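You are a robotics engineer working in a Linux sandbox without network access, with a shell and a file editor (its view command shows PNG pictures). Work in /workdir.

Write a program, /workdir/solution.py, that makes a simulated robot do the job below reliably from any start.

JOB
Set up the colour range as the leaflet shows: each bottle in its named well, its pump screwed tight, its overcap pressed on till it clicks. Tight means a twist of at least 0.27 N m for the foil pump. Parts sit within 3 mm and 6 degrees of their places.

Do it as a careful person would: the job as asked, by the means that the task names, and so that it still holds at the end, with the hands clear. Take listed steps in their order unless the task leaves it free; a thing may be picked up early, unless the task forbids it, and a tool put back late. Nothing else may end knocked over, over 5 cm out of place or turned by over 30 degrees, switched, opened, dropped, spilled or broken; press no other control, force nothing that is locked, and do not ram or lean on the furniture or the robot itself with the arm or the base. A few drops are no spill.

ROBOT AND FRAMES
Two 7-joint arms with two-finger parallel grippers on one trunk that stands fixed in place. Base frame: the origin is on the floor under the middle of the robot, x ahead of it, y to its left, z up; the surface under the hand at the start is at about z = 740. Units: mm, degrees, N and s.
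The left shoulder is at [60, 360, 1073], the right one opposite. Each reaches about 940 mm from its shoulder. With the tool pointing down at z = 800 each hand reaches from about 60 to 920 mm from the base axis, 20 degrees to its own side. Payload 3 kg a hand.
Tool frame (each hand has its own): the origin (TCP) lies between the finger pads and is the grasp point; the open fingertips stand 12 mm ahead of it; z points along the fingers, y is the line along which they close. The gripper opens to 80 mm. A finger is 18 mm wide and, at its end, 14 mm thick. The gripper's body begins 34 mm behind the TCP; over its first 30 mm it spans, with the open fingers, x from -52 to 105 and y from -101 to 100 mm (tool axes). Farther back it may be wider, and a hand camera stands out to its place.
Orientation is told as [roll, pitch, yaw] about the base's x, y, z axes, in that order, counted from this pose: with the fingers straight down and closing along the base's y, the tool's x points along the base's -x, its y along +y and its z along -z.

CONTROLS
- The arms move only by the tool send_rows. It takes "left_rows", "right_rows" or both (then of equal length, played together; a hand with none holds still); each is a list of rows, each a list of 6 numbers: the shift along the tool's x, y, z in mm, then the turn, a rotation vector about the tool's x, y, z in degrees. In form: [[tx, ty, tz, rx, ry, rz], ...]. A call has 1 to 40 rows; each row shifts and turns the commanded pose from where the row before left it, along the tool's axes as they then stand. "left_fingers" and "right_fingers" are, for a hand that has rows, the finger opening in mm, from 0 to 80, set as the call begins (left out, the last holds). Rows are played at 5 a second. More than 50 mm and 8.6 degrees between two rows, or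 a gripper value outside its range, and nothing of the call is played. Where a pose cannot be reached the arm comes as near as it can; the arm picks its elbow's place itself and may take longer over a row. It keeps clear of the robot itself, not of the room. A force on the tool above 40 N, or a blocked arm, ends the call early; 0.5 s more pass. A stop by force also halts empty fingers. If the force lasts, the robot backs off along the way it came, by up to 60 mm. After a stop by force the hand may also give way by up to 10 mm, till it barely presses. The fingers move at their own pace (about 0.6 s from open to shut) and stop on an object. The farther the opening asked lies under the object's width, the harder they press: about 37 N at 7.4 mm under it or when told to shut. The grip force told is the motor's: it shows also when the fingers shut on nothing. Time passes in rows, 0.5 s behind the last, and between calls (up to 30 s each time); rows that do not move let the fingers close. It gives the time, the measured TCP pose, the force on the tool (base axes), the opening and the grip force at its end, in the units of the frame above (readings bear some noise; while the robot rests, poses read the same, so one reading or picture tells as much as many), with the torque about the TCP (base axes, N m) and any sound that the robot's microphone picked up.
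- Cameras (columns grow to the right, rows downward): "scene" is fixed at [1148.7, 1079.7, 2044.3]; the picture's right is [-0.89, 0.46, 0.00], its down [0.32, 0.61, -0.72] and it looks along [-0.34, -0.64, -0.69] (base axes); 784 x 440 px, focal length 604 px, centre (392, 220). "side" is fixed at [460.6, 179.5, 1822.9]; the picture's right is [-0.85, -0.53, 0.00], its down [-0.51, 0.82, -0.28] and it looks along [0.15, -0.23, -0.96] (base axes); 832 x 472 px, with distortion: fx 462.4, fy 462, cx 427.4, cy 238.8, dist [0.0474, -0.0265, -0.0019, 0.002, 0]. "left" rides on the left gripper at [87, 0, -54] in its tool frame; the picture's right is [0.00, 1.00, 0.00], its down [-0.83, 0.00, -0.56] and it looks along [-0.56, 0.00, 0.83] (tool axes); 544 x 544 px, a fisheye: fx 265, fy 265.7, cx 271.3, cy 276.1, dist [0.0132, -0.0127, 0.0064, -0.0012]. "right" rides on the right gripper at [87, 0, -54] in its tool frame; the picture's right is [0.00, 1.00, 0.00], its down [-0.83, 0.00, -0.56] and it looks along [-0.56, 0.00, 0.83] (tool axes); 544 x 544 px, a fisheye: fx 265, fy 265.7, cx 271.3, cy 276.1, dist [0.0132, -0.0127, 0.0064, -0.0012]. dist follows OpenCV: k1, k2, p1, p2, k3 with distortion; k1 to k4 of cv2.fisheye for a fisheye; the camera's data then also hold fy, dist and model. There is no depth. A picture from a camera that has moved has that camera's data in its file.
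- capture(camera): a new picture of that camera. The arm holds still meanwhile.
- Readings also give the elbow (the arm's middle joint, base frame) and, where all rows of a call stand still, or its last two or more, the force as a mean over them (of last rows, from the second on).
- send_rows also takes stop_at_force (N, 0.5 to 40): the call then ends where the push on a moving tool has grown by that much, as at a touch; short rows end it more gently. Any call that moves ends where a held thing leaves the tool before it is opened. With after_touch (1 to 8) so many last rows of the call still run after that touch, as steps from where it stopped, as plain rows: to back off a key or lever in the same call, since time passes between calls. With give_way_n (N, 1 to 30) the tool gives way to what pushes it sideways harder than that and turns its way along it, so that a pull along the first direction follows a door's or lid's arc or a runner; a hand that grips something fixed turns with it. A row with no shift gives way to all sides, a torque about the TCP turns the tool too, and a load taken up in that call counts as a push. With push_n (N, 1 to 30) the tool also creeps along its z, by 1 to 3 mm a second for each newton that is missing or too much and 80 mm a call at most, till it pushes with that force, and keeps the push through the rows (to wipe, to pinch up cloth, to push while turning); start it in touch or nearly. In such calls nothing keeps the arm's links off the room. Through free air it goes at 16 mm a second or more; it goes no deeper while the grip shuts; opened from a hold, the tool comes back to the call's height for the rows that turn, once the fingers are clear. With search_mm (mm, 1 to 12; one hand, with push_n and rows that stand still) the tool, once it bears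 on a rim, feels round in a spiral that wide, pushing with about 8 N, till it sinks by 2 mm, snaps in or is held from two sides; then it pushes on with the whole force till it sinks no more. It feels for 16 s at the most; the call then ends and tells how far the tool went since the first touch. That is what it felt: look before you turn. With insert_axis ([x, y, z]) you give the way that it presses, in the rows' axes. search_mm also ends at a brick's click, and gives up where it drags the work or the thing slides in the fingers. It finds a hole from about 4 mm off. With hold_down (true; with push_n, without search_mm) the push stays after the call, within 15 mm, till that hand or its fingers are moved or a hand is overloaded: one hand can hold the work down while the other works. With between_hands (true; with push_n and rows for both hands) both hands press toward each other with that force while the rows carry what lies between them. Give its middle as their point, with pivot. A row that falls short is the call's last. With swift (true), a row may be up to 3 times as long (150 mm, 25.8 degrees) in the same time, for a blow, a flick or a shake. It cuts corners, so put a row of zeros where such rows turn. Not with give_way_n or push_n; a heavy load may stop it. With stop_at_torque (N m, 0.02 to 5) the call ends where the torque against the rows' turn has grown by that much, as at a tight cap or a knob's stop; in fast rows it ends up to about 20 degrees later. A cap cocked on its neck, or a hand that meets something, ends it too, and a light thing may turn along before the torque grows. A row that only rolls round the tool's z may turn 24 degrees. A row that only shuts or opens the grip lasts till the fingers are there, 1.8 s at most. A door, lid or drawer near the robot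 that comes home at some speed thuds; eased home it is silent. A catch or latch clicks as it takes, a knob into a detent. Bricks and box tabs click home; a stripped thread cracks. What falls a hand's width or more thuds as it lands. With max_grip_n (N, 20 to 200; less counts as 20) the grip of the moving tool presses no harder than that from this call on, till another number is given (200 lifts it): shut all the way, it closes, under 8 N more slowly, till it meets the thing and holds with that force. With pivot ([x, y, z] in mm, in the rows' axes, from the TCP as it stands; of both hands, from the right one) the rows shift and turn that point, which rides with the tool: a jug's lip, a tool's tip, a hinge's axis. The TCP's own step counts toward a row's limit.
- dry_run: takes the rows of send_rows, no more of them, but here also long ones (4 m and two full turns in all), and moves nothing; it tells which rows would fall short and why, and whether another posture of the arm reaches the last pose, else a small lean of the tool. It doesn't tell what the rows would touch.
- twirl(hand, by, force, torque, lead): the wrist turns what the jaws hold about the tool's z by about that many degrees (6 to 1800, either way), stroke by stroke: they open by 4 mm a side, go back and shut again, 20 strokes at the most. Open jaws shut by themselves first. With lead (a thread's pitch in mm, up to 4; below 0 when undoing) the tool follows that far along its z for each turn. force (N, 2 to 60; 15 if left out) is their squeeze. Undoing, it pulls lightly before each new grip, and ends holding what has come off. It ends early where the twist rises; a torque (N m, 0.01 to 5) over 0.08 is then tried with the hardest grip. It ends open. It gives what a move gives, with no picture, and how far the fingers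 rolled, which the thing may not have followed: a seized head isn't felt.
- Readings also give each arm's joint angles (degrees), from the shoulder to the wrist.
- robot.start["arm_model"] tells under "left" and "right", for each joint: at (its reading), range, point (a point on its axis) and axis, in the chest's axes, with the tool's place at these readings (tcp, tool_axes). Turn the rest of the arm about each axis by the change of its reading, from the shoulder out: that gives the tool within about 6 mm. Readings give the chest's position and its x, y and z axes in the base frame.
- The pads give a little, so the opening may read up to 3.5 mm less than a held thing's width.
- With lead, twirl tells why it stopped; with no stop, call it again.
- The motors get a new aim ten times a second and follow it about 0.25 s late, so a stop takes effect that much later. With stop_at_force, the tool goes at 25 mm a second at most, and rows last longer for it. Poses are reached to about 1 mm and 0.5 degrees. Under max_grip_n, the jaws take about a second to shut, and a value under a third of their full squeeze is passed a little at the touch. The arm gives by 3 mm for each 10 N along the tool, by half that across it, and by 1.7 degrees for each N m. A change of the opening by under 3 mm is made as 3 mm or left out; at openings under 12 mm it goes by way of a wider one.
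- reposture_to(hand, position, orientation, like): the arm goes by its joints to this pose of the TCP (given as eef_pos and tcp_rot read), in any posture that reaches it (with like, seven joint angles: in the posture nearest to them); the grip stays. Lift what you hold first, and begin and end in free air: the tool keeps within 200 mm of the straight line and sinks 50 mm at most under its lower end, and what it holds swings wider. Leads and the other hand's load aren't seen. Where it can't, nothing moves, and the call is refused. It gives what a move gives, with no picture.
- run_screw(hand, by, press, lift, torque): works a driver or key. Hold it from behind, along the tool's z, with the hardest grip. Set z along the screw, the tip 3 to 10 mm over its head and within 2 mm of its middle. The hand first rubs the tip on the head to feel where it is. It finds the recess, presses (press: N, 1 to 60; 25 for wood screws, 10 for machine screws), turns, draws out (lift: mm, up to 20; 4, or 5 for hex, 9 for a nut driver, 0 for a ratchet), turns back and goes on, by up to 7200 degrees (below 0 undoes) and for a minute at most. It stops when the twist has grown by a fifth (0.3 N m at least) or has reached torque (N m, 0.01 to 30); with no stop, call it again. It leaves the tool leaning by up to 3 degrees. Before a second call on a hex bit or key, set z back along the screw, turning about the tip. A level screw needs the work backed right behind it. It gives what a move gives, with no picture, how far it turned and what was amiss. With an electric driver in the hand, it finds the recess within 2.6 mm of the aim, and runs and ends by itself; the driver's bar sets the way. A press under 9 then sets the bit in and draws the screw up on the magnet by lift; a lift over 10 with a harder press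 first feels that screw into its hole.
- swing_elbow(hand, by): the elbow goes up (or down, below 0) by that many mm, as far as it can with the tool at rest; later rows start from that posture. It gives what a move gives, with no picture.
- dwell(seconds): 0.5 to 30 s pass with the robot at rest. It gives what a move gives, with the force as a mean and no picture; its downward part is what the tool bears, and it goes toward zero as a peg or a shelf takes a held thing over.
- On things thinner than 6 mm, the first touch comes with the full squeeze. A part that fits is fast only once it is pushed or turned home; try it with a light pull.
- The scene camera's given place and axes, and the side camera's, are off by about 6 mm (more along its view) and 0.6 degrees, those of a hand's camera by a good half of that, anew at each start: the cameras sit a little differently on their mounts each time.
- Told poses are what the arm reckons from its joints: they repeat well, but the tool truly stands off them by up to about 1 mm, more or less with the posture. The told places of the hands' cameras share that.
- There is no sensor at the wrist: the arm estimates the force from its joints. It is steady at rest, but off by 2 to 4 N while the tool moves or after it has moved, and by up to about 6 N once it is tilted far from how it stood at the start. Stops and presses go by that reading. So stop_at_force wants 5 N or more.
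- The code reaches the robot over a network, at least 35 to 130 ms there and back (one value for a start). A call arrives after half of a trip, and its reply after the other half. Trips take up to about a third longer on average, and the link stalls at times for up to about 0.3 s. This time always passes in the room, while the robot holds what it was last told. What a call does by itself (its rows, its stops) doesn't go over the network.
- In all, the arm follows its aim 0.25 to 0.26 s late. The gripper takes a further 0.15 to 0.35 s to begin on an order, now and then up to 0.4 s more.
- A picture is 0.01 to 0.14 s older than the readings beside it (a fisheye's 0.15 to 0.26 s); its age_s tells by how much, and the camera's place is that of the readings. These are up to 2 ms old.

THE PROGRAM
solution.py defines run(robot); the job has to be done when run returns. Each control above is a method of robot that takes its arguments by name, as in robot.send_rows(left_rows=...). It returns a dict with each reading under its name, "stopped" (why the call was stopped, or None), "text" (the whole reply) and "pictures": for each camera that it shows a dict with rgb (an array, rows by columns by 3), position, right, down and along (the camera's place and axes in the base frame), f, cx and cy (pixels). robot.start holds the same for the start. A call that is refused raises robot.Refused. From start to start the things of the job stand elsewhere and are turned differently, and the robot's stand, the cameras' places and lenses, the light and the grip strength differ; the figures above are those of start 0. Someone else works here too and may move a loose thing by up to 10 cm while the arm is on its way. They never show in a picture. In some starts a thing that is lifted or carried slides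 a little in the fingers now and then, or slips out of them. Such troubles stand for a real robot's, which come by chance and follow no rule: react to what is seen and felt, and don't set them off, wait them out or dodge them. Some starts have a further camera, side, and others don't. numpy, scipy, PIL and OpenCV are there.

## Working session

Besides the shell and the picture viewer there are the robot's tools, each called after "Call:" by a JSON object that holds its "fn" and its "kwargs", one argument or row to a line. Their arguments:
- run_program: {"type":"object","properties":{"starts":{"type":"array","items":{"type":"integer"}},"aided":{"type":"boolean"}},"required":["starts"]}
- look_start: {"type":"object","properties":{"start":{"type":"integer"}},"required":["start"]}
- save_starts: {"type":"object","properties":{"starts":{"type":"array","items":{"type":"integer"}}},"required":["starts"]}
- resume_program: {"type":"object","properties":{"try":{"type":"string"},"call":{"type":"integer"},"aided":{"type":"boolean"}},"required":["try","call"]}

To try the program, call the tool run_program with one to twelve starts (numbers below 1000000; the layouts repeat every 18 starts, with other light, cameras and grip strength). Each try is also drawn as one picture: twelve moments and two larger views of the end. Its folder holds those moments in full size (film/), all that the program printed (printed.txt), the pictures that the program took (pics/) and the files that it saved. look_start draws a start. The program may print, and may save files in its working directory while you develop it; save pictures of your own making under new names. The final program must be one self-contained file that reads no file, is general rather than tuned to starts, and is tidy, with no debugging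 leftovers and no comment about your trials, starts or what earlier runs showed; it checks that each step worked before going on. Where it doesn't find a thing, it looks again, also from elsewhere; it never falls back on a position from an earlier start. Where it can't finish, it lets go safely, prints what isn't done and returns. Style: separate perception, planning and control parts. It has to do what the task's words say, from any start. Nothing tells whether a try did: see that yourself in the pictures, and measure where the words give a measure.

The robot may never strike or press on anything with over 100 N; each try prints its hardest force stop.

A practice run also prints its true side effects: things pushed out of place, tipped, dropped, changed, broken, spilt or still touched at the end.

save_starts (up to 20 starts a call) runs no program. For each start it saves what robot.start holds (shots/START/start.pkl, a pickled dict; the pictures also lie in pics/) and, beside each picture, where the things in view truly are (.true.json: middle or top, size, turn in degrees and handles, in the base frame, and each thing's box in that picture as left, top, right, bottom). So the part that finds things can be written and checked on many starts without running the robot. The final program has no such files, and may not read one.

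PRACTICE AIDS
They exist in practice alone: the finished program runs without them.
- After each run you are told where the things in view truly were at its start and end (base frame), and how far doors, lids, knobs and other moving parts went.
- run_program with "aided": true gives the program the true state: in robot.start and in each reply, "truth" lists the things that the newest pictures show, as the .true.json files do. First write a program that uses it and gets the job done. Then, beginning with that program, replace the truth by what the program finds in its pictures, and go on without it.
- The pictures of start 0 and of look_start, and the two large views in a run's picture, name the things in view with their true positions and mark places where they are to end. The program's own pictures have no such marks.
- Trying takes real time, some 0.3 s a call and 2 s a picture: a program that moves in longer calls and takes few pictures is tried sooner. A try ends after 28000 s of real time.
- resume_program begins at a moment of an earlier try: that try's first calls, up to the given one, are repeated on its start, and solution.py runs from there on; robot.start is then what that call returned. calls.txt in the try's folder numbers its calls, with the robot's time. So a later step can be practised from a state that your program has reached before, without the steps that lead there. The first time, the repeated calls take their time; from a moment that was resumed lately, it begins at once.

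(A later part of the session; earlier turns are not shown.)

```bash
cd /workdir; cat src/e2_eyes.py; cat t48.py; cat jobsim.py; cat dev/corner.py; cat dev/log.py
```

```text
class Eyes:
    """Takes views with the hands' cameras, and keeps the world up to date with them."""
    # Viewpoints: a target in the station's frame, then the camera's azimuth, elevation and distance from it.
    PLINTH_VIEWS = (((0, 0, 0), 180, 62, 330), ((0, 30, 0), 110, 55, 290), ((0, 10, 0), 180, 85, 250),
                    ((0, 20, 0), 240, 58, 280), ((0, 40, 0), 160, 40, 350))
    NEAR_VIEWS = (((200, 60, 60), 170, 40, 400), ((-110, 160, -15), 180, 70, 290))
    FAR_VIEWS = (((-110, 400, -15), 180, 70, 290), ((-40, 340, -15), 100, 52, 340), ((30, 500, -15), 180, 70, 290),
                 ((130, 380, -15), 180, 68, 300), ((70, 180, -15), 180, 72, 290), ((-50, 290, -15), 250, 55, 320))
    RACK_VIEWS = (((-117, 300, 100), 180, 55, 220), ((-110, 60, -15), 180, 75, 290))
    USUAL_AREA, WHOLE_AREA = Box(-225, 330, -200, 640, 0), Box(-225, 400, -640, 640, 0)
    # The proof that a guess needs to be worth a closer look, to be believed after that, and to be believed without it.
    FAINT = {CLOSED: 0.03, BOTTLE: 0.03, PUMP: 0.06, CAP: 0.03}
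    PROVED = {CLOSED: 0.1, BOTTLE: 0.1, PUMP: 0.12, CAP: 0.15}
    PLAIN = 0.13
    LEANING = 0.05                  # the gain in proof that shows a part to lean on something
    STILL_THERE, GONE = 0.10, 0.03  # the certainty that a known part needs from close by, and from afar
    SLID, SHIFTED = 0.12, 0.2       # gains in certainty: for a held part's slide down, and for any other shift

    def __init__(self, arms):
        self.arms = arms
        self.mounts = {side: np.zeros(6) for side in SIDES}
        self.white = None
        self.fruitless = Counter()  # searches for each shape

    @property
    def world(self):
        return self.arms.world

    def view(self, hand):
        view = View(hand.picture(), hand.pose, hand.width, hand.load)
        view.pose = view.mounted(self.mounts[hand.side])
        return view

    def fit(self, part, views, reach):
        """The part's tracing where the views show it, with an eye to what hides it."""
        floor = part.foot[2] if part.shape is PUMP and not part.lying else self.world.ground(part.middle)
        return refit(part, views, reach, self.world.parts, floor - 1)

    def look(self, wish, sides=SIDES, subject=None):
        """A view from about the wished place, by the hand that can best take it; None if none can."""
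        arms = self.arms
        relief, blinds = arms.relief(), arms.relief(without=[subject])
        stops = [arms.planner.viewpoint(hand.side, relief, blinds, wish, hand.joints, hand.load, hand.width)
                 for hand in map(arms.hands.get, sides)]
        stop = min(filter(None, stops), key=lambda stop: stop.cost + 4 * (stop.side != arms.active), default=None)
        if stop is None:
            return None
        try:
            hand = arms.go_above(stop)
            if np.linalg.norm(hand.pose.p - stop.pose.p) > 5:
                hand.move(stop.pose, Hand.LADEN)
        except Trouble as trouble:
            return print(f"{trouble}; doing without that view")
        return self.view(hand)

    def looks(self, wishes, sides=SIDES, subject=None):
        return list(filter(None, (self.look(wish, sides, subject) for wish in wishes)))

    def tour(self, side, spots, swing=0.0):
        """Views by one hand; the right one takes them mirrored."""
        station, sign = self.world.station, 1 if side == "left" else -1
        return self.looks([Wish(station.outer(np.array(target) * [1, sign, 1]),
                                bearing(station.R[:, 0]) + sign * (azimuth + swing), elevation, distance)
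                           for target, azimuth, elevation, distance in spots], [side])

    def find_station(self):
        """Finds the station roughly, in the first pictures or else in new ones from over the table."""
        arms = self.arms
        views = [View(picture, arms.hands[name].pose if name in SIDES else None)
                 for name, picture in arms.link.robot.start["pictures"].items()]
        station = locate_station(views)
        for hand, _ in itertools.product(arms.hands.values(), range(3)):
            if station is None:
                hand.move(Pose(hand.aim.p + 15 * UP, hand.aim.R @ turn([0, 1, 0], 12.0)))
                views.append(self.view(hand))
                station = locate_station(views)
        if station is None:
            raise Stuck("the plinth with the wells is not to be seen")
        arms.world = World(station)

    def get_bearings(self):
        """Surveys the table; if that fails, again from other sides."""
        self.find_station()
        for swing in (0, 20, -20):
            try:
                return self.survey(swing)
            except Trouble as trouble:
                print(f"{trouble}; looking anew")
        raise Stuck("the table cannot be made out")

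    def survey(self, swing):
        """Measures the station and the cameras' mounts, and finds the leaflet and the parts."""
        near = {"right": self.tour("right", self.PLINTH_VIEWS, swing)}
        wide = {"right": self.tour("right", self.RACK_VIEWS, swing)}
        near["left"] = self.tour("left", self.PLINTH_VIEWS, swing)
        wide["left"] = self.tour("left", self.NEAR_VIEWS + self.FAR_VIEWS, swing)
        station, self.mounts, misfits = calibrate(self.world.station, near)
        if np.median(misfits) > 0.8:
            raise Trouble("the plinth's edges do not fit the pictures")
        for side in SIDES:
            for view in near[side] + wide[side]:
                view.pose = view.mounted(self.mounts[side])
        views = near["right"] + wide["right"] + near["left"] + wide["left"]
        self.arms.world = world = World(station)
        world.leaflet = locate_leaflet(station, near["right"][::2] + near["left"][::2] + wide["left"][::5])
        self.white = white_point(world, views)
        for shape in SHAPES:
            self.note(shape, views, self.USUAL_AREA, self.PLAIN)

    def guesses(self, shape, views, area):
        """While a part of that shape is missing: tracings of what may be one, for one kind of place after the other."""
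        if self.world.missing(shape):
            yield [self.fit(perch, views, 3.0) for perch in self.world.perches(shape)]
        for lying in {PUMP: (True,), CAP: (True, False)}.get(shape, (False, True)):
            if self.world.missing(shape):
                yield find_parts(self.world, shape, lying, views, area)
        if self.world.missing(shape) and shape is PUMP:
            yield find_leaning_pumps(self.world, views, area)

    def inspect(self, part):
        """The best tracing of a part in new views from close by: at rest about there, or else leaning on something."""
        world = self.world
        views = self.looks(Wish(part.middle, azimuth, 62, 200) for azimuth in (115.0, 180.0, 245.0))
        ways = [at_rest(world, part.shape, True, [*part.middle[:2], bearing(part.axis) + end]) for end in (0, 180)] \
            if part.lying else [part] + [perch for perch in world.perches(part.shape) if perch.overlaps(part)]
        rests = [self.fit(way, views, 10.0 if way.lying else 3.0) for way in ways]
        resting = max(rests, key=lambda tracing: tracing.proof)
        leans = [refit_freely(way, views, world.parts) for way in (part, resting.part) if part.shape is not CAP]
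        if part.shape is PUMP:
            x, y, _ = world.station.inner(part.middle)
            leans += find_leaning_pumps(world, views, Box(x - 50, x + 50, y - 50, y + 50, 0))
        return max([resting] + leans, key=lambda tracing: tracing.proof + self.LEANING * (tracing is resting))

    def note(self, shape, views, area, plain=math.inf):
        """Adds the missing parts of a shape that the views show; after a closer look, unless their proof is plain."""
        world = self.world
        for found in self.guesses(shape, views, area):
            for tracing in distinct(found)[:world.missing(shape) + 2]:
                if not world.missing(shape) or tracing.proof < self.FAINT[shape]:
                    break
                if tracing.proof < plain or (tracing.part.lying and shape is not CAP):
                    tracing = self.inspect(tracing.part)
                    if tracing.proof < self.PROVED[shape] / (1 + self.fruitless[shape] / 2) or world.knows(tracing.part):
                        continue
                part = tracing.part
                part.oriented = shape is not CAP or not part.lying
                if shape in BOTTLES:
                    part.tints = tint_misfit(part, [trace[0] for trace in tracing.traces], self.white)
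                world.add(part)
        if shape in BOTTLES:
            name_bottles(world, shape)

    def search_near(self, lost):
        """Looks round the place where a part went missing: whether its neighbours are still there, and for what is not."""
        world, station = self.world, self.world.station
        x, y, _ = np.clip(station.inner(lost.middle), [-170, -600, 0], [120, 600, 0])
        spot = station.outer([x, y, MAT.top])
        views = self.looks(Wish(spot + 45 * heading(azimuth), azimuth, 68, 300) for azimuth in (90.0, 160.0, 200.0, 270.0))
        if lost.shape is PUMP:      # it may well be caught high up, on the rack or on a bottle
            views += self.looks(Wish(spot + 140 * UP, azimuth, 58, 260) for azimuth in (120.0, 240.0))
        for part in [part for part in world.loose if part.distance(spot) < 180]:
            if self.fit(part, views, 3.0).certainty < self.GONE and part.colour != "clear":
                world.forget(part)
        for shape in SHAPES:
            self.note(shape, views, Box(x - 240, x + 240, y - 240, y + 240, 0))

    def search(self, shape):
        """Looks all over the table for the missing parts of a shape, unless that has been in vain twice."""
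        views = []
        for swing, side in itertools.product(((0, 35), (-25, 18), ())[self.fruitless[shape]], SIDES):
            if self.world.missing(shape):
                views += self.tour(side, self.PLINTH_VIEWS[1:4] + self.RACK_VIEWS + self.FAR_VIEWS, swing)
                self.note(shape, views, self.WHOLE_AREA)
        self.fruitless[shape] += bool(views and self.world.missing(shape))
        self.world.searched = self.fruitless[BOTTLE] > 1

    def confirm(self, part, views, reach=6.0):
        """Corrects a loose part's place by the views. If it is not there, it counts as missing."""
        tracing = self.fit(part, views, reach)
        if tracing.certainty < self.STILL_THERE / (2 if part.colour == "clear" else 1):
            raise self.world.forget(part)
        # The flatter the sight, the less it tells of how far away the part is.
        level = np.mean([unit(part.middle - view.pose.p) for view in views], 0) * [1, 1, 0]
        part.foot, part.axis = tracing.part.foot - level * (level @ (tracing.part.middle - part.middle)), tracing.part.axis

    def measure(self, well, views, least=STILL_THERE):
        """Corrects the place of what stands in a well, and tells whether its top part is to be seen there."""
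        shift, certainty = refit_stack(well, views, self.world.parts, self.world.station.p[2] - 1)
        for part in well.parts:
            part.foot = part.foot + shift
        return certainty > least

    def check_well(self, well, hand):
        """Looks whether a well's top part stands there, if need be from more sides. A clear bottle hardly shows."""
        top = well.parts[-1]
        if not self.measure(well, [self.view(hand)]) and top.colour != "clear":
            wishes = [Wish(top.point(top.shape.top - 15), azimuth, 50, 170) for azimuth in (135, 180, 225)]
            views = self.looks(wishes, [hand.side], top)
            if views and not self.measure(well, views, self.STILL_THERE / 2):
                raise well.lose()

    def leaning(self, well):
        """Looks whether a bottle has come to lean in its well; tells where its handle then is, or None."""
        views = self.looks(Wish(well.floor + PUMP_TIGHT * UP, azimuth, 52, 220) for azimuth in (135, 180, 225))
        upright, tipped = refit_lean(well, views, self.world.parts, self.world.station.p[2] - 1)
        shown = tipped.certainty > max(upright.certainty, self.GONE) + self.LEANING
        return tipped.part if shown and angle_between(tipped.part.axis, UP) > WELL_LEAN else None

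    def check_grip(self, hand, views):
        """Corrects where the load sits in the fingers. That it slid down is believed sooner than any other shift."""
        held, gain = refit_held(hand.load, views)
        down = -hand.pose.R[2]
        slide = (held.middle - hand.load.middle) @ down
        if gain > self.SHIFTED:
            hand.load.move_to(held)
        elif gain > self.SLID and slide > 2.5:
            hand.load.foot = hand.load.foot + slide * down

    def orient(self, cap):
        """Looks at a lying overcap from both ends, till it is plain which one is open."""
        views = []
        for swing, elevation in ((0, 70), (22, 66), (-22, 74), (8, 62)):
            views += self.looks((Wish(cap.middle, bearing(cap.axis) + end + swing, elevation, 165) for end in (0, 180)),
                                subject=cap)
            self.confirm(cap, views)
            vote = foot_is_open(cap, views)
            if abs(vote) > 0.12:
                break
        cap.move_to(cap.turned_round() if vote < 0 else cap)
        cap.oriented = True
import sys; args=sys.argv[1:]; sys.argv=sys.argv[:1]
from jobsim import *
def state(s,shape):
    w=t13.world_of(s); l=LEAF[s]; w.leaflet=Pose(*l) if l is not None else Pose(w.station.outer([140.,0,-29.5]),np.eye(3))
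    pumps=w.all_loose(PUMP); w.loose={BOTTLE:pumps,PUMP:pumps[3:],CAP:[]}[shape]; w.searched=True
    for i,well in enumerate(w.wells):
        well.parts=well.finished()[:{BOTTLE:int(i<3),PUMP:1+(i<2),CAP:2+(i<2)}[shape]]; well.tight=len(well.parts)>1; well.clicked=len(well.parts)>2
    return w
def possible(w,p):
    core=p.point(np.linspace(p.shape.bottom*.6+3,p.shape.top-3,9)); L=w.station.inner(core); body=w.station.inner(p.point(np.linspace(3,p.shape.top-3,9))); r=p.shape.radius*.7
    if RACK.holds(body,r).any() or RACK.holds(L).any() or w.under_leaflet(core+[r,0,0]).any() or not TABLE.holds(w.station.inner(p.middle)): return False
    if any(q.distance(core).min()<q.shape.radius+r*.7 for q in w.parts if q.shape is BOTTLE): return False
    on=PLINTH.holds(w.station.inner(p.middle))
    return on or not PLINTH.holds(body,r).any()
if __name__=='__main__':
  s=int(args[0]); pl=Planner(t13.start)
  for shape in [SHAPES[int(k)] for k in args[1]]:
    w=state(s,shape); H=Handling(pl,w); R=Relief(w,w.parts); dead=[]
    print(shape.name,'y from +240 to -330')
    for x in range(150,-201,-25):
        row=''
        for y in range(240,-331,-30):
            n=k=0
            for a in ((0,45,90,135) if shape is CAP else (0,45,90,135,180,270)):
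                p=at_rest(w,shape,True,[*w.station.outer([x,y,0])[:2],a])
                if not possible(w,p): continue
                n+=1
                if not np.isfinite(H.pick_cost(p,R)): k+=1; dead.append((x,y,a))
            row+=' '+(' ' if not n else '.' if not k else '#' if k==n else str(int(10*k/n)))
        print('%5d'%x,row,flush=True)
    pickle.dump(dead,open(f'dead_{s}_{shape.name}.pkl','wb'))
"""kinematic dry run of the whole job: planning + routes + code paths, no pictures"""
import sol,sys,time,pickle,traceback,copy
from sol import *
import t13
import warnings; warnings.simplefilter('ignore'); np.set_printoptions(precision=1,suppress=True,linewidth=200)
LEAF=pickle.load(open('leaflets.pkl','rb'))
class Fake:
    class Refused(Exception): pass
    def __init__(s):
        s.start=dict(t13.start); s.r=dict(s.start); s.r['text']=''; s.r['stopped']=None; s.ch={k:Chain(s.start,k) for k in SIDES}; s.rows=0; s.calls=0; s.bad=0
        for c in s.ch.values(): c.low=c.low-c.MARGIN; c.high=c.high+c.MARGIN
        s.pose={k:Pose(np.array(s.r[k+'_eef_pos']),Rotation.from_euler('xyz',s.r[k+'_tcp_rot'],degrees=True).as_matrix()@Hand.DOWNWARD) for k in SIDES}
    def setp(s,k,p,R,q):
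        s.pose[k]=Pose(p,R); s.r=dict(s.r); s.r[k+'_eef_pos']=p.tolist(); s.r[k+'_tcp_rot']=Rotation.from_matrix(R@Hand.DOWNWARD).as_euler('xyz',degrees=True).tolist(); s.r[k+'_joint angles']=np.degrees(q).tolist()
    def send_rows(s,**kw):
        k='left' if 'left_rows' in kw else 'right'; p,R=s.pose[k]; q=np.radians(s.r[k+'_joint angles']); s.calls+=1
        for row in kw[k+'_rows']:
            row=np.array(row); assert np.linalg.norm(row[:3])<=50 and np.linalg.norm(row[3:])<=(24 if abs(row[:5]).max()<1e-9 or abs(row[3:5]).max()<1e-9 else 8.6),row
            p,R=p+R@row[:3],R@Rotation.from_rotvec(row[3:],degrees=True).as_matrix(); s.rows+=1
            if abs(row).max()>0:
                qq,m=s.ch[k]._descend(Pose(p[None],R[None]),q[None],6,False); q=qq[0]
                if m[0]>3: s.bad+=1
        s.setp(k,p,R,q); s.r['stopped']='torque' if 'stop_at_torque' in kw else None
        if k+'_fingers' in kw: s.r[k+'_width']=kw[k+'_fingers']; s.r[k+'_grip_force']=0
        return s.r
    def dwell(s,**kw): return s.r
    def dry_run(s,**kw): return {'text':''}
    def reposture_to(s,hand,position,orientation,like=None):
        like=like or s.r[hand+'_joint angles']
        s.setp(hand,np.array(position),Rotation.from_euler('xyz',orientation,degrees=True).as_matrix()@Hand.DOWNWARD,np.radians(like)); OUT.append('RP'); return s.r
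OUT=[]
def sink(self,point):
    self.shift(point-self.aim.p); return 3.0 if sys._getframe(1).f_code.co_name in('lower','press','put_down') else 0.
Hand.sink=sink
def grasp(self,fit):
    r=self.link.readings; r[self.side+'_width']=fit.width; r[self.side+'_grip_force']=20; return True
Hand.grasp=grasp
def bear(self,*a): self.link.snaps+=1
Hand.bear_down=bear
Eyes.view=lambda s,h:1; Eyes.confirm=lambda *a:None; Eyes.measure=lambda *a:True; Eyes.check_grip=lambda *a:None; Eyes.leaning=lambda *a:None
sol.foot_is_open=lambda c,v:1.0 if len(v)>1 else 0.
_pick=Skills.pick
def pick(self,t):
    OUT.append(f"{t.part.shape.name[0]}{'*' if 'lay_aside' in [f.name for f in traceback.extract_stack()] else ''}[{t13.show(t).replace('phi ','').replace('cost ','').split(' pick')[0]}]"); return _pick(self,t)
Skills.pick=pick
sol.print=lambda *a:OUT.append('!!'+str(a[0]))
for s in map(int,sys.argv[1:]):
    OUT.clear(); t0=time.time(); f=Fake(); job=Job(f); w=t13.world_of(s)
    l=LEAF.get(s) if isinstance(LEAF,dict) else LEAF[s]
    w.leaflet=Pose(*l) if l is not None else Pose(w.station.outer([140.,0,-29.5]),np.eye(3))
    for p in w.loose: p.oriented=p.shape is not CAP
    job.eyes.get_bearings=lambda: setattr(job.arms,'world',w)
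    try: job.work(); job.finish()
    except Exception: traceback.print_exc()
    print(s,' '.join(OUT),'rows',f.rows,'calls',f.calls,'bad',f.bad,'t',round(time.time()-t0),flush=True)


# ---------------- fault injection: drops parts where no grip fits
DEV['budget'] = 520
_insert = Skills.insert
TARGETS = {(BOTTLE, 'amber'): [(70, 30), (-74, 40), (100, -40), (65, -60)], (PUMP, 'blue'): [(-72, -40), (75, -60), (-45, -250), (-70, 60)],
           (CAP, 'white'): [(-68, -172), (-70, -110), (-120, -150), (-60, -240)], (CAP, 'amber'): [(100, 110), (-66, 20), (70, -120), (-160, -230)]}
def _insert_corner(self, hand, well):
    k = int(abs(self.arms.link.robot.start['left_eef_pos'][0]) * 10) % 4
    shape = hand.load.shape; T = TARGETS.pop((shape, well.name), None)
    if T:
        for h, sign in itertools.product((12, 25, 40, 60, 90, 130), (1, -1)):
            axis = UP if shape is CAP else unit([0, 0.6 * sign, 1])
            low = self.world.station.outer([T[k][0], T[k][1] - 50 * sign * (shape is not CAP), MAT.top + h])
            goal = Part(shape, low - shape.bottom * axis, axis)
            stop = self.handling.put(hand.side, hand.load, goal, self.arms.relief(), hand.joints)
            if stop:
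                self.arms.go_above(stop); hand.move(stop.pose)
                log('!! INJECT', shape.name, T[k], h)
                hand.play([hand.STILL] * 4, hand.width + 14)
    return _insert(self, hand, well)
Skills.insert = _insert_corner


# ---------------- development aids (not part of the final file)
import pickle, json, time, traceback, builtins, functools
from PIL import Image
np.set_printoptions(precision=1, suppress=True, linewidth=220)
def log(*a):
    with open('log.txt', 'a') as f: f.write(' '.join(str(x) for x in a) + '\n')
DEV = {'n': 0, 'calls': 0, 'truth': None, 'stack': []}
SH = {'display bottle': BOTTLE, 'foil pump': PUMP, 'pump overcap': CAP}
def r1(x): return np.round(np.asarray(x, float), 1).tolist()
def near_truth(point, shape=None, T=None):
    T = [t for t in (T or DEV['truth'] or []) if t['name'] in SH and shape in (None, SH[t['name']])]
    return min(T, key=lambda t: np.linalg.norm(np.array(t['centre']) - point), default=None)
def centre(part): return part.point((part.shape.top + part.shape.bottom) / 2 - 7 * (part.shape is PUMP))
def versus(part):
    t = near_truth(centre(part), part.shape)
    return '' if t is None else f"true-err {r1(centre(part) - t['centre'])} tilt {t['tilt']} yaw {t['yaw']}"
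_call = Link.call
def _logged(self, control, **kw):
    r = _call(self, control, **kw); DEV['calls'] += 1
    DEV['truth'] = r.get('truth') or DEV['truth']
    side = kw.get('hand') or ('left' if 'left_rows' in kw else 'right' if 'right_rows' in kw else None)
    known = ('time', 'left_', 'right_', 'chest', 'left j', 'right j')
    extra = [x[:150] for x in r['text'].split('\n') if x and not x.startswith(known + ('stops so far',))]
    if side:
        opts = {k.split('_')[-1]: v for k, v in kw.items() if not k.endswith('rows') and k not in ('hand', 'position', 'orientation', 'like')}
        hand = DEV['job'].arms.hands[side]; more = ''
        if hand.load is not None: more = versus(hand.load.carried_by(hand.pose))
        elif 'screw' in DEV['stack'] and DEV['truth']:
            p, b = near_truth(hand.pose.p - 55 * UP, PUMP), near_truth(hand.pose.p - 65 * UP, BOTTLE)
            if p and b: more = f"pump {p['centre']} bottle {b['centre'][:2]} yaw {b['yaw']} tilt {b['tilt']} rel {(b['yaw'] - p['yaw']) % 360}"
        log('  ', DEV['calls'], side[0], control if control != 'send_rows' else len(kw[side + '_rows']), opts or '', 't', r['time'], 'p', r[side + '_eef_pos'], 'r', np.array(r[side + '_tcp_rot']).round(), 'q7', round(r[side + '_joint angles'][6]),
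            'F', r[side + '_ft_force'], 'Tz', r[side + '_torque'][2], 'w', r[side + '_width'], 'g', r[side + '_grip_force'], more, extra or '')
    elif extra: log('  ', DEV['calls'], control, extra)
    return r
Link.call = _logged
def _saved(self):
    if DEV['n'] >= DEV.get('budget', 330): raise KeyError('picture budget spent')
    self.rest(); r = self.link.robot.capture(camera=self.side); p = r['pictures'][self.side]; DEV['n'] += 1; DEV['calls'] += 1
    DEV['truth'] = r.get('truth') or DEV['truth']; job = DEV['job']
    rec = {k: v for k, v in p.items() if k != 'rgb'}
    rec.update(side=self.side, tool=tuple(self.pose), width=self.width, truth=DEV['truth'], mounts=job.eyes.mounts, station=job.world and tuple(job.world.station),
               load=self.load and (self.load.shape.name, self.load.foot, self.load.axis), tag=tuple(DEV['stack']), call=DEV['calls'],
               parts=job.world and [(q.shape.name, q.foot.copy(), q.axis.copy(), q.colour) for q in job.world.parts])
    pickle.dump(rec, open(f"v{DEV['n']:03d}.pkl", 'wb')); Image.fromarray(p['rgb']).save(f"v{DEV['n']:03d}.png")
    log('   pic', DEV['n'], self.side)
    return p
Hand.picture = _saved
_can = Hand.can_follow
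def _can_logged(self, path, last):
    ok = _can(self, path, last); DEV['calls'] += 1
    if not ok: log('   dry run falls short', self.side, r1(last.p))
    return ok
Hand.can_follow = _can_logged
def brief(x):
    if isinstance(x, Part): return f"{x}@{r1(x.middle)}ax{np.round(x.axis, 2).tolist()}"
    if isinstance(x, Transfer):
        g = x.grip.held; return f"T({brief(x.part)} -> {r1(x.goal.middle)} {x.pick.side} phi {np.degrees(np.arctan2(g.axis[0], -g.axis[2])) if abs(g.axis[1]) < .5 else 999:.0f} cost {x.cost:.1f})"
    if isinstance(x, Well): return x.name
    if isinstance(x, Shape): return x.name
    if isinstance(x, Exception): return repr(x)
    return ''
def traced(cls, *names):
    for name in names:
        def wrap(f, name=name):
            @functools.wraps(f)
            def g(self, *a, **k):
                log('>' * (len(DEV['stack']) + 1), name, *filter(None, map(brief, a))); DEV['stack'].append(name)
                try: return f(self, *a, **k)
                finally: DEV['stack'].pop()
            return g
        setattr(cls, name, wrap(getattr(cls, name)))
traced(Job, 'stand_bottle', 'fit_pump', 'fit_cap', 'lay_aside')
traced(Skills, 'pick', 'put_down', 'insert', 'work_in', 'let_stand', 'screw', 'press')
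traced(Eyes, 'survey', 'orient', 'search_near', 'inspect')
_note = Eyes.note
def _noted(self, *a):
    DEV['stack'].append('note')
    try: return _note(self, *a)
    finally: DEV['stack'].pop()
Eyes.note = _noted
traced(Handling, 'refuge')
_stack = refit_stack
def refit_stack(well, views, others, floor):
    s, q = _stack(well, views, others, floor); b = well.parts[0]
    log('   stack', well.name, len(well.parts), 'moved', r1(s[:2]), 'q %.2f' % q, versus(replace(b, foot=b.foot + s))); return s, q
_held = refit_held
def refit_held(held, views):
    h, g = _held(held, views); tool = views[-1].tool
    log('   held', held.shape.name, 'gain %.2f' % g, 'moved', r1(centre(h) - centre(held)), 'swung %.1f' % angle_between(h.axis, held.axis), 'before', versus(held.carried_by(tool)), 'after', versus(h.carried_by(tool))[:28]); return h, g
_fit = Eyes.fit
def _fit_logged(self, part, views, reach):
    t = _fit(self, part, views, reach); f = t.part
    if t.proof > 0.02 or DEV['stack'][-1:] != ['note']: log('   refit', brief(f), 'moved', r1(f.middle - part.middle), 'q %.2f proof %.2f' % (t.certainty, t.proof), versus(f))
    return t
Eyes.fit = _fit_logged
_find = find_parts
def find_parts(world, shape, lying, views, area):
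    found = _find(world, shape, lying, views, area); log('   find', shape.name, lying, len(views), [(r1(t.part.middle[:2]), round(float(t.proof), 2)) for t in distinct(found)[:world.missing(shape) + 2]]); return found
_open = foot_is_open
def foot_is_open(cap, views):
    v = _open(cap, views); t = near_truth(cap.middle, CAP)
    log('   vote %.2f' % v, len(views), '' if t is None else 'truth says %+d' % -np.sign(heading(t['yaw']) @ cap.axis)); return v
def print(*a):
    builtins.print(*a); log('!!', *a)
    if 'slipped' in str(a[0]) or 'not where' in str(a[0]): DEV['report'] = True
    if str(a[0]).startswith('Cannot go on'): log(traceback.format_exc())
_elbow = Planner.elbow_up
def _elbow_logged(self, side, pose, now):
    q = _elbow(self, side, pose, now)
    if q is not None: log('   elbow_up', side, np.degrees(now).round(), '->', np.degrees(q).round())
    return q
Planner.elbow_up = _elbow_logged
_leaf = locate_leaflet
def locate_leaflet(station, views):
    l = _leaf(station, views); log('   station', r1(station.p), 'leaflet', l and (r1(station.inner(l.p)), r1(bearing(l.R[:, 0])))); return l
_above = Arms.go_above
def _above_logged(self, stop, opening=None):
    h = _above(self, stop, opening); log('   above', h.side, 'q', np.degrees(h.joints).round(), 'elbow', h._reading('elbow'), 'cost %.1f' % stop.cost); return h
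Arms.go_above = _above_logged
_init = Job.__init__
def _init_logged(self, robot): DEV['job'] = self; DEV['truth'] = robot.start.get('truth'); _init(self, robot)
Job.__init__ = _init_logged
_run = run
def run(robot):
    t0 = time.time()
    try: _run(robot)
    except Exception: log(traceback.format_exc()); builtins.print('crashed', traceback.format_exc()[-300:])
    log('end; real', round(time.time() - t0), 'pics', DEV['n'], 'calls', DEV['calls'])
_near = Eyes.search_near
def _near_logged(self, point):
    try: return _near(self, point)
    finally:
        for t in DEV['truth'] or []:
            if t['name'] in SH and all(np.linalg.norm(centre(p) - t['centre']) > 6 for p in self.world.parts if p.shape is SH[t['name']]):
                log('!! UNFOUND', t['name'], t['centre'], 'local', r1(self.world.station.inner(np.array(t['centre']))), 'tilt', t['tilt'], 'yaw', t['yaw'], t['foot_top_z'])
Eyes.search_near = _near_logged
_add = World.add
def _add_logged(self, part):
    if 'survey' not in DEV['stack']: log('!! found', brief(part), 'local', r1(self.station.inner(part.middle)), versus(part))
    return _add(self, part)
World.add = _add_logged
_lean = refit_lean
def refit_lean(well, views, others, floor):
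    u, t = _lean(well, views, others, floor); log('!! lean', well.name, len(well.parts), len(views), 'q %.2f -> %.2f tilt %.1f' % (u.certainty, t.certainty, angle_between(t.part.axis, UP)), versus(t.part)); return u, t
traced(Skills, 'set_upright', 'roll_along'); traced(Job, 'free_up', 'put_back')
```

```bash
cd /workdir; cat src/d_control.py
```

```text
# ======================================================================================
# Control: moving one hand, and feeling with it
# ======================================================================================

class Link:
    """The robot, its latest readings, and the snaps that it has heard."""

    def __init__(self, robot):
        self.robot = robot
        self.readings = robot.start
        self.snaps = 0

    def call(self, control, **arguments):
        try:
            self.readings = getattr(self.robot, control)(**arguments)
        except self.robot.Refused as refusal:
            raise Refusal(f"{control} was refused: {refusal}") from refusal
        sounds = [line for line in self.readings["text"].splitlines() if line.startswith("heard")]
        self.snaps += any("snap" in line or "click" in line for line in sounds)
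        return self.readings


def rows_through(places, turns):
    """One row for each step from pose to pose."""
    back = turns[:-1].inv()
    return np.c_[back.apply(np.diff(places, axis=0)), (back * turns[1:]).as_rotvec(degrees=True)].tolist()


def rows_along(path, step, sweep=7.5):
    """Rows that follow a path evenly, each at most so many mm and degrees long."""
    turns = Rotation.from_matrix(path.R)
    lengths = np.maximum(np.linalg.norm(np.diff(path.p, axis=0), axis=1) / step,
                         np.degrees((turns[:-1].inv() * turns[1:]).magnitude()) / sweep)
    marks = np.r_[0, np.cumsum(lengths + 1e-6)]
    even = np.linspace(0, marks[-1], math.ceil(marks[-1]) + 1)
    places = np.stack([np.interp(even, marks, column) for column in path.p.T], 1)
    return rows_through(places, Slerp(marks, turns)(even))


def line(start, end):
    return Pose(np.array([start.p, end.p]), np.array([start.R, end.R]))


class Hand:
    """One arm with its gripper. It keeps count of its aim, the pose that the rows build on."""
    DOWNWARD = np.diag([-1.0, 1.0, -1.0])
    STILL = [0.0] * 6
    FAST, BRISK, LADEN, CAREFUL, GENTLE = 32.0, 22.0, 16.0, 12.0, 4.0    # mm a row
    TOUCH = 7.0
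    STIFFNESS = 1.9     # N for each mm that the aim lies within something

    def __init__(self, link, side):
        self.link, self.side = link, side
        self.load = None    # what it holds, in the tool's frame
        self.aim = self.pose
        self.pressing = False

    def _reading(self, name):
        return self.link.readings[f"{self.side}_{name}"]

    @property
    def pose(self):
        R = Rotation.from_euler("xyz", self._reading("tcp_rot"), degrees=True).as_matrix() @ self.DOWNWARD
        return Pose(np.array(self._reading("eef_pos"), float), R)

    @property
    def joints(self):
        return np.radians(self._reading("joint angles"))

    @property
    def width(self):
        return self._reading("width")

    @property
    def push(self):
        """How hard the tool pushes downward."""
        return self._reading("ft_force")[2]

    @property
    def squeezing(self):
        return self._reading("grip_force") > 6 and self.width > 8

    def play(self, rows, fingers=None, **options):
        """Plays rows and tells why they were stopped, if they were."""
        if fingers is not None:
            options[f"{self.side}_fingers"] = float(fingers)
        for first in range(0, len(rows), 40):
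            some = rows[first:first + 40]
            stopped = self.link.call("send_rows", **{f"{self.side}_rows": some}, **options)["stopped"]
            self._move_aim(some, stopped)
            self.check_hold()
            if stopped:
                return stopped
        return None

    def _move_aim(self, rows, stopped):
        """The aim follows the rows. A stop sets it to the tool's pose, and in free air it drifts toward that."""
        (p, R), pose = self.aim, self.pose
        for row in rows:
            p, R = p + R @ row[:3], R @ Rotation.from_rotvec(row[3:], degrees=True).as_matrix()
        share = 1.0 if stopped else 0.0 if self.pressing else 0.3 if np.linalg.norm(pose.p - p) < 6 else 1.0
        self.aim = Pose(p + share * (pose.p - p), Slerp([0, 1], Rotation.from_matrix([R, pose.R]))(share).as_matrix())

    def check_hold(self):
        if self.load is not None and not self.squeezing:
            raise Trouble(f"the {self.load} slipped out of the {self.side} hand")

    def rest(self, seconds=0.5):
        self.link.call("dwell", seconds=seconds)
        self.check_hold()

    def picture(self):
        """A picture of the hand's camera, taken at rest."""
        self.rest()
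        return self.link.robot.capture(camera=self.side)["pictures"][self.side]

    def follow(self, path, step, fingers=None):
        """Goes along a path through free air."""
        stopped = self.play(rows_along(path, step), fingers)
        if stopped or np.linalg.norm(self.pose.p - path.p[-1]) > 8:
            raise Trouble(f"the {self.side} arm did not get through: {stopped}")

    def move(self, pose, step=CAREFUL, fingers=None):
        self.follow(line(self.aim, pose), step, fingers)

    def can_follow(self, path, last):
        keep = np.unique(np.linspace(0, len(path.p) - 1, 30).round().astype(int))
        rows = rows_through(np.vstack([self.aim.p, path.p[keep], last.p]),
                            Rotation.from_matrix([self.aim.R, *path.R[keep], last.R]))
        return "fall short" not in self.link.robot.dry_run(**{f"{self.side}_rows": rows})["text"]

    def travel(self, path, step, fingers=None):
        """Straight up to the path's start, and along it."""
        if path.p[0, 2] - self.aim.p[2] > 1:
            self.move(path.at(0), self.BRISK)
        onward = Pose(np.vstack([self.aim.p, path.p[1:]]), np.vstack([self.aim.R[None], path.R[1:]]))
        self.follow(onward, step, fingers)

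    def reposture(self, pose, q=None):
        """Goes to a pose by its joints, in a posture like the given one; tells whether the robot found a way there."""
        with warnings.catch_warnings():
            warnings.simplefilter("ignore")     # a level tool has many sets of angles, and any of them will do
            angles = Rotation.from_matrix(pose.R @ self.DOWNWARD).as_euler("xyz", degrees=True)
        posture = {} if q is None else {"like": np.degrees(q).tolist()}
        try:
            self.link.call("reposture_to", hand=self.side, position=pose.p.tolist(), orientation=angles.tolist(), **posture)
        except Refusal:
            return False
        self.aim = self.pose
        self.check_hold()
        return True

    def shift(self, by, step=GENTLE, wait=0, **options):
        """Shifts the aim by a vector of the base frame, whatever the tool meets."""
        return self.play(rows_along(line(self.aim, self.aim.shifted(by)), step) + [self.STILL] * wait, **options)

    def sink(self, point):
        """Goes down to a point, or till it touches; tells how far above the point it stays."""
        self.pressing = True
        for _ in range(5):
            before = self.pose.p[2]
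            stopped = self.shift(point - self.aim.p, 5.0, wait=1, stop_at_force=self.TOUCH)
            short = self.pose.p[2] - point[2]
            if not stopped or short < 4.5 or before - self.pose.p[2] < 1:
                break
        self.ease()
        return short

    def ease(self):
        """Stops pressing."""
        lean = self.pose.p - self.aim.p
        if self.pressing and lean[2] > 1.5:
            self.shift(lean, 6.0)
        self.pressing = False

    def grasp(self, fit):
        """Closes the fingers, with each of the limits to their squeeze in turn; tells whether they hold what they should."""
        for limit in fit.squeezes:
            self.play([self.STILL] * 4, fingers=0, max_grip_n=limit)
            if not -3.5 < self.width - fit.width < 5:
                return False
        return self.width - fit.width < 2

    def open(self, opening):
        self.load = None
        self.play([self.STILL] * 4, fingers=opening)

    def bear_down(self, spot, push, lowest):
        """Presses downward till the force reads that much, and keeps the tool over the spot meanwhile."""
        self.pressing = True
        for _ in range(7):
            lack, aside = push - self.push, (spot - self.pose.p) * [1, 1, 0]
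            if -3 < lack < 1.5 and np.linalg.norm(aside) < 1.8:
                return
            if self.pose.p[2] < lowest or self.pose.p[2] - self.aim.p[2] > 32:
                raise Trouble(f"the {self.side} hand finds nothing firm to press on")
            self.shift(0.8 * aside - np.clip(lack / self.STIFFNESS, -4, 9) * UP, wait=1)

    def roll(self, angle, step, lead=0.0, **options):
        """Rolls the tool clockwise round its own axis, and advances it by the lead for each turn."""
        count = math.ceil(abs(angle) / step)
        return self.play([[0, 0, lead * angle / count / 360, 0, 0, angle / count]] * count, **options)

    def press_lightly(self):
        self.pressing = True
        self.shift((self.pose.p[2] - 3.2 - self.aim.p[2]) * UP)

    def wipe(self, stroke):
        """Makes a slow stroke over what it touches."""
        self.press_lightly()
        self.shift(stroke, 2.0, wait=2)
        self.ease()

    def rub(self, pivot, swing, radius):
        """Presses lightly and spirals outward, swinging to and fro round the pivot so that friction drags nothing along.

        Tells how far the tool sank meanwhile.
        """
        height, (low, high) = self.pose.p[2], swing
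        self.press_lightly()
        upright = angle_between(self.aim.R[:, 2], -UP) < 2
        travelled = np.arange(41) * (18.0 if upright else 8.0) + high - 2 * low
        R = turn(-self.aim.R[:, 2] if upright else UP, low + np.abs(travelled % (2 * (high - low)) - (high - low)))
        out = radius * np.sqrt(np.linspace(0, 1, 41))
        places = pivot + R @ (self.aim.p - pivot) + out[:, None] * heading(out / radius * 950)
        self.play(rows_through(places, Rotation.from_matrix(R @ self.aim.R)))
        self.ease()
        return height - self.pose.p[2]
```

```bash
cd /workdir; cat src/c1_plan.py
```

```text
# ======================================================================================
# Planning: the arm's kinematics, clearances, and the choice of grips, viewpoints and routes
# ======================================================================================

class Chain:
    """Kinematics of one arm, for many postures at once. Joint angles are in radians."""
    EASY = np.radians([5.0, -5.0, 0.0, 125.0, 0.0, 60.0, -45.0])
    MARGIN = math.radians(8)
    LEAST_BEND = math.radians(34)
    BULGE = 70.0    # of the forearm toward the robot's middle, where it meets the wrist

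    def __init__(self, start, side):
        model = start["arm_model"][side]
        chest = Pose(np.array(start["chest position"], float), np.array(start["chest axes"], float).T)
        self.zero = np.radians(model["at"])
        self.low, self.high = np.radians(model["range"]).T + [[self.MARGIN], [-self.MARGIN]]
        self.low[3] = max(self.low[3], self.LEAST_BEND)
        self.points = chest.outer(model["point"])
        self.axes = unit(np.array(model["axis"]) @ chest.R.T)
        self.skews = np.cross(np.eye(3), self.axes[:, None])
        self.tool = Pose(chest.outer(model["tcp"]),
                         Rotation.from_matrix(chest.R @ np.array(model["tool_axes"]).T).as_matrix())
        self.bulge = self.BULGE * (1 if side == "right" else -1)
        self.roll = np.sign(self.axes[6] @ self.tool.R[:, 2]) * np.radians(np.eye(7)[6])    # of one degree, clockwise

    def room(self, q):
        """How many degrees the tool can still roll counterclockwise, and how many clockwise."""
        return np.sort((np.array([self.low[6], self.high[6]]) - q[6]) / self.roll[6]) * [-1, 1]

    def forward(self, q):
        """The tool's poses, and a point on each joint's axis with that axis."""
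        R, shift = np.tile(np.eye(3), (len(q), 1, 1)), np.zeros((len(q), 3))
        points, axes = np.empty((len(q), 7, 3)), np.empty((len(q), 7, 3))
        for i, skew in enumerate(self.skews):
            points[:, i], axes[:, i] = R @ self.points[i] + shift, R @ self.axes[i]
            angle = (q[:, i] - self.zero[i])[:, None, None]
            R = R @ (np.eye(3) + np.sin(angle) * skew + (1 - np.cos(angle)) * (skew @ skew))
            shift = points[:, i] - R @ self.points[i]
        return Pose(R @ self.tool.p + shift, R @ self.tool.R), points, axes

    def solve(self, poses, seed=None):
        """Joint angles for the poses, near the seed if there is one, and which poses are reached."""
        q = np.array(np.broadcast_to(self.EASY if seed is None else seed, (len(poses.p), 7)))
        if seed is None:
            q = self._descend(poses, q, 16, free=True)[0]
        q, miss = self._descend(poses, q, 16, free=False)
        return q, miss < 1.0

    def _descend(self, poses, q, steps, free):
        """Damped least squares. Left free, the last joint wraps round and the elbow seeks its ease."""
        lever = 300.0
        middle = (self.low[6] + self.high[6]) / 2
        for _ in range(steps):
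            tool, points, axes = self.forward(q)
            twist = Rotation.from_matrix(poses.R @ tool.R.transpose(0, 2, 1)).as_rotvec()
            error = np.concatenate([(poses.p - tool.p) / lever, twist], 1)
            miss = np.linalg.norm(error, axis=1) * lever
            if miss.max() < 0.05:
                break
            columns = np.concatenate([np.cross(axes, tool.p[:, None] - points) / lever, axes], 2)
            jacobian = columns.transpose(0, 2, 1)
            ease = (self.EASY - q) * [0, 0, 0.2, 0, 0.03, 0, 0] * free
            rest = error[..., None] - jacobian @ ease[..., None]
            step = (columns @ np.linalg.solve(jacobian @ columns + 1e-3 * np.eye(6), rest))[..., 0] + ease
            q = q + step * np.minimum(1, 0.5 / (np.abs(step).max(1, keepdims=True) + 1e-9))
            if free:
                q[:, 6] = (q[:, 6] - middle + math.pi) % math.tau + middle - math.pi
                q[:, :6] = np.clip(q[:, :6], self.low[:6], self.high[:6])
            else:
                q = np.clip(q, self.low, self.high)
        return q, miss

    def strain(self, q):
        """How awkward each posture is: near a joint's stop, or with the wrist almost straight."""
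        room = np.degrees(np.minimum(q - self.low, self.high - q))
        degrees = np.degrees(q)
        return ((np.clip(25 - room, 0, None) / 10) ** 2).sum(1) + \
            (np.clip(np.abs(degrees[:, 2]) - 35, 0, None) / 20) ** 2 + \
            (np.clip(np.abs(degrees[:, 4]) - 80, 0, None) / 20) ** 2 + \
            (np.clip(np.abs(degrees[:, 5] - 85) - 62, 0, None) / 8) ** 2

    def limb_points(self, q):
        """Points along the middle of the forearm and the wrist."""
        _, points, axes = self.forward(q)
        forearm = np.linspace(points[:, 3], points[:, 5], 8, axis=1)
        return np.concatenate([forearm, forearm[:, 4:] + self.bulge * axes[:, 5:6], points[:, 6:7]], 1)


class Margin(NamedTuple):
    beside: float
    above: float
    above_ground: float


TIGHT, NEAR, WIDE = Margin(2, 1, 1), Margin(6, 3, 1), Margin(14, 5, 1)
RESTING, ROOMY, LIMB = Margin(32, 20, 1), Margin(32, 28, 45), Margin(70, 62, 62)
CARRYING = Margin(16, 16, 18)   # so low that a part that slips out does not fall far
TRAVEL = Margin(32, 25, 165)    # high enough to pass over a bottle wherever it may have been put


class Relief:
    """Height maps of everything on the table, each grown by a margin."""
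    CELL, CORNER, SIZE = 2.0, np.array([-200.0, -1000.0]), (1000, 800)

    def __init__(self, world, parts):
        self.station, self.table = world.station, world.station.p[2] + TABLE.top
        self.mat = world.station.outer(MAT.corners)
        hulls = world.fixed_hulls() + [hull for part in parts for hull in part.hulls()]
        self.hulls = sorted(hulls, key=lambda hull: hull[:, 2].max())
        self.maps = {}

    def _draw(self, margin):
        heights = np.full(self.SIZE, self.table + margin.above_ground, np.float32)
        layers = [(self.mat, margin.above_ground)] + [(hull, margin.above) for hull in self.hulls]
        for hull, above in sorted(layers, key=lambda layer: layer[0][:, 2].max() + layer[1]):
            grown = (hull[:, None] + margin.beside * heading(np.arange(0, 360, 22.5))).reshape(-1, 3)
            cells = np.round((grown[:, :2] - self.CORNER) / self.CELL).astype(np.int32)
            cv2.fillConvexPoly(heights, cv2.convexHull(cells), float(hull[:, 2].max() + above))
        return heights

    def gap(self, points, margin):
        """How high each set of points stands over the relief; below 0 it is in the way."""
        if margin not in self.maps:
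            self.maps[margin] = self._draw(margin)
        cells = np.rint((points[..., :2] - self.CORNER) / self.CELL).astype(np.intp)
        heights = self.maps[margin][np.clip(cells[..., 1], 0, self.SIZE[0] - 1),
                                    np.clip(cells[..., 0], 0, self.SIZE[1] - 1)]
        return (points[..., 2] - heights).min(-1)


def hand_points(opening, load=None):
    """Points all over the hand and what it holds, in the tool's frame."""
    clouds = []
    for block in finger_blocks(opening) + HAND_BLOCKS:
        spacing = 13 if block[2][1] > -100 else 26
        points = grid(*(np.linspace(a, b, math.ceil((b - a) / spacing) + 1) for a, b in block))
        low, high = np.array(block).T
        clouds.append(points[((points == low) | (points == high)).any(1)])
    if load is not None:
        for a, b, *radii in load.shape.sections:
            along = np.linspace(a, b, math.ceil((b - a) / 20) + 1)
            clouds.append(load.rings(along, np.full(len(along), max(radii)), 8).reshape(-1, 3))
    return np.concatenate(clouds)


class Stop(NamedTuple):
    """A pose for one hand, the posture that reaches it, and how much speaks against it."""
    side: str
    pose: Pose
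    q: np.ndarray
    cost: float


class Wish(NamedTuple):
    """A point to look at, and where the camera should be as seen from it."""
    target: np.ndarray
    azimuth: float
    elevation: float
    distance: float


class Planner:
    """Chooses poses that an arm reaches, and that the hand can come down to and leave upward."""
    PARK = {"left": (330.0, 470.0, 1190.0), "right": (330.0, -430.0, 1190.0)}
    # How bad it is for a part to slip out: by its height over the table, and by its place from the brink to the leaflet.
    HARM_BY_FALL, HARM_BY_X = ((29, 45, 220), (50, 220, 400)), ((-400, -135, -50, 50), (500, 0, 0, 60))

    def __init__(self, start):
        self.chains = {side: Chain(start, side) for side in SIDES}

    def rate(self, side, poses, relief, opening, rise=0.0):
        """The cost of each pose (infinite where it cannot be had) and its posture."""
        chain = self.chains[side]
        cost, q = np.full(len(poses.p), np.inf), np.zeros((len(poses.p), 7))
        points = poses.outer(hand_points(opening))
        free = np.flatnonzero(relief.gap(points, TIGHT) >= 0)
        if not len(free):
            return cost, q
        poses, points = poses.at(free), points[free]
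        q[free], reached = chain.solve(poses)
        lift = np.maximum(np.broadcast_to(rise, cost.shape)[free], -relief.gap(points, TRAVEL))
        raised, reached_above = chain.solve(poses.raised(lift), q[free])
        clear = relief.gap(chain.limb_points(q[free]), LIMB) >= 0
        crowding = 6.0 * (relief.gap(points, NEAR) < 0) + 1.5 * (relief.gap(points, WIDE) < 0)
        strain = np.maximum(chain.strain(q[free]), chain.strain(raised))
        cost[free] = np.where(reached & reached_above & clear, crowding + strain, np.inf)
        return cost, q

    def best(self, side, poses, relief, opening, now, extra=0.0, rise=0.0):
        """The best of the poses, or None; those near the posture that the arm has now are preferred."""
        cost, q = self.rate(side, poses, relief, opening, rise)
        cost = cost + extra + 0.5 * np.abs(q - now).max(1)
        index = int(cost.argmin())
        return Stop(side, poses.at(index), q[index], cost[index]) if np.isfinite(cost[index]) else None

    def parking(self, side):
        pose = Pose(np.array([self.PARK[side]]), frame(-UP, heading([180.0])))
        return Stop(side, pose.at(0), self.chains[side].solve(pose)[0][0], 0.0)

    def upright(self, side, place, relief, opening, now):
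        """The best upright pose at the place, or None."""
        poses = Pose(np.tile(place, (24, 1)), frame(-UP, heading(np.arange(24) * 15.0)))
        return self.best(side, poses, relief, opening, now)

    def wound_back(self, stop):
        """The same stop, with the wrist rolled counterclockwise as far as it goes."""
        chain = self.chains[stop.side]
        back = chain.room(stop.q)[0] - 10
        return stop._replace(pose=Pose(stop.pose.p, stop.pose.R @ turn(UP, -back)), q=stop.q - back * chain.roll)

    def elbow_up(self, side, pose, now):
        """If the elbow has strayed far to one side, the posture in which it is up again at the same pose."""
        seed = np.r_[now[0] + now[2], now[1], 0.0, now[3:]]
        (q,), (reached,) = self.chains[side].solve(Pose(pose.p[None], pose.R[None]), seed)
        return q if reached and abs(now[2]) - abs(q[2]) > math.radians(30) else None

    def swing(self, side, pose, now, pivot, relief, opening):
        """How far the hand can swing each way round an upright axis through the pivot."""
        chain, angles = self.chains[side], np.arange(-110.0, 111.0, 5.0)
        poses = Pose(pivot + turn(UP, angles) @ (pose.p - pivot), turn(UP, angles) @ pose.R)
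        q, reached = chain.solve(poses, now + np.outer(angles * pose.R[2, 2], chain.roll))
        free = reached & (np.abs(q - now)[:, :6].max(1) < 0.45) & (relief.gap(chain.limb_points(q), LIMB) >= 0) & \
            (relief.gap(poses.outer(hand_points(opening)), NEAR) >= 0)
        return (min(-5.0, angles[~free & (angles < 0)].max(initial=-115) + 5),
                max(5.0, angles[~free & (angles > 0)].min(initial=115) - 5))

    def viewpoint(self, side, relief, blinds, wish, now, load, opening):
        """A pose for the hand's camera as near to the wished one as can be, with none of the blinds in sight."""
        swing, climb, stretch, aim = grid((0, -25, 25, -50, 50, -90, 90, -135, 135, 180), (0, -12, 14, 28),
                                          (1, 1.25, 1.55, 2), (8, -10, 26)).T
        out, steep = heading(wish.azimuth + swing), np.minimum(wish.elevation + climb, 86)
        rays = np.cos(np.radians(steep))[:, None] * out + np.sin(np.radians(steep))[:, None] * UP
        eyes = wish.target + (wish.distance * stretch)[:, None] * rays
        R = frame(-UP, out) @ turn([0, 1, 0], steep - CAMERA_DIP - aim)
        poses = Pose(eyes - R @ CAMERA_AT, R)
        sight = wish.target + rays[:, None] * np.arange(25.0, 300.0, 6.0)[:, None]
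        extra = np.abs(swing) / 20 + np.abs(climb) / 12 + 4 * (stretch - 1) + np.abs(aim - 8) / 30 + \
            4.0 * (blinds.gap(sight, NEAR) < 0) + 3.0 * (blinds.gap(sight, WIDE) < 0)
        extra[relief.gap(poses.outer(hand_points(opening, load)), ROOMY) < 0] = np.inf
        wanted = np.argsort(extra)[:200]
        return self.best(side, poses.at(wanted), relief, opening, now, extra[wanted])

    def low_routes(self, start, q, stop, relief, body):
        """Ways on which a load stays close over the ground, round things and off the table's edge: the best first."""
        chain, steps = self.chains[stop.side], np.arange(61)
        joints = np.linspace(q, stop.q, len(steps))
        swept = chain.forward(joints)[0]
        straight = Pose(np.linspace(start.p, stop.pose.p, len(steps)), np.array([start.R, *swept.R[1:-1], stop.pose.R]))
        points, limbs = straight.outer(body), chain.limb_points(joints) + (straight.p - swept.p)[:, None]
        lanes = 5.0 * np.arange(-32, 33)[:, None] * unit(np.cross(UP, stop.pose.p - start.p))
        lifts = -np.array([np.minimum(relief.gap(points + lane, CARRYING), relief.gap(limbs + lane, LIMB)) for lane in lanes])
        bends = np.array([np.interp(steps, [0, 12, 30, 48, 60], row) for row in np.eye(5)[1:4]])
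        chosen = grid(*[np.arange(-32, 33, 4)] * 3) @ bends
        places = straight.p + (lanes[33] * chosen[..., None]) + lifts[np.rint(chosen).astype(int) + 32, steps, None] * UP
        places[..., 2] = ndimage.grey_closing(ndimage.maximum_filter1d(places[..., 2], 3), (1, 9))
        falls = places[..., 2] - straight.p[:, 2] + points[..., 2].min(1) - relief.table
        harm = np.interp(falls, *self.HARM_BY_FALL) + np.interp(relief.station.inner(places)[..., 0], *self.HARM_BY_X)
        costs = dot(np.linalg.norm(np.diff(places, axis=1), axis=-1), harm[:, 1:])
        for index in np.argsort(costs)[[0, 10, 40, 150]]:
            path = Pose(places[index], straight.R)
            postures, reached = chain.solve(path, joints)
            if reached.all() and relief.gap(chain.limb_points(postures), LIMB).min() > -12:
                yield path

    def routes(self, start, q, stop, relief, body):
        """Ways from above the start to above the stop, clear of everything: the direct one first."""
        chain = self.chains[stop.side]
        ends = Pose(np.array([start.p, stop.pose.p]), np.array([start.R, stop.pose.R]))
        ends = ends.raised(np.maximum(0, -relief.gap(ends.outer(body), TRAVEL)))
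        (first, last), _ = chain.solve(ends, np.array([q, stop.q]))
        halfway = (first + last) / 2
        drawn_in = np.r_[halfway[0], Chain.EASY[1:6], halfway[6]]
        for postures in ((first, last), (first, drawn_in, last)):
            legs = [np.linspace(a, b, math.ceil(np.degrees(np.abs(b - a)).max() / 2.5) + 2)
                    for a, b in itertools.pairwise(postures)]
            joints = np.concatenate(legs)
            path = chain.forward(joints)[0]
            share = np.linspace(0, 1, len(joints))[:, None]
            path = path.shifted((ends.p[0] - path.p[0]) * (1 - share) + (ends.p[1] - path.p[-1]) * share)
            path.R[[0, -1]] = ends.R
            lack = np.maximum(-relief.gap(path.outer(body), TRAVEL), -relief.gap(chain.limb_points(joints), LIMB))
            lack = ndimage.maximum_filter1d(np.maximum(lack, 0), 3)
            lift = np.minimum(np.maximum.accumulate(lack), np.maximum.accumulate(lack[::-1])[::-1])
            path = path.raised(lift)
            if lift.max() < 250 and chain.solve(path, joints)[1].all():
                yield path
```

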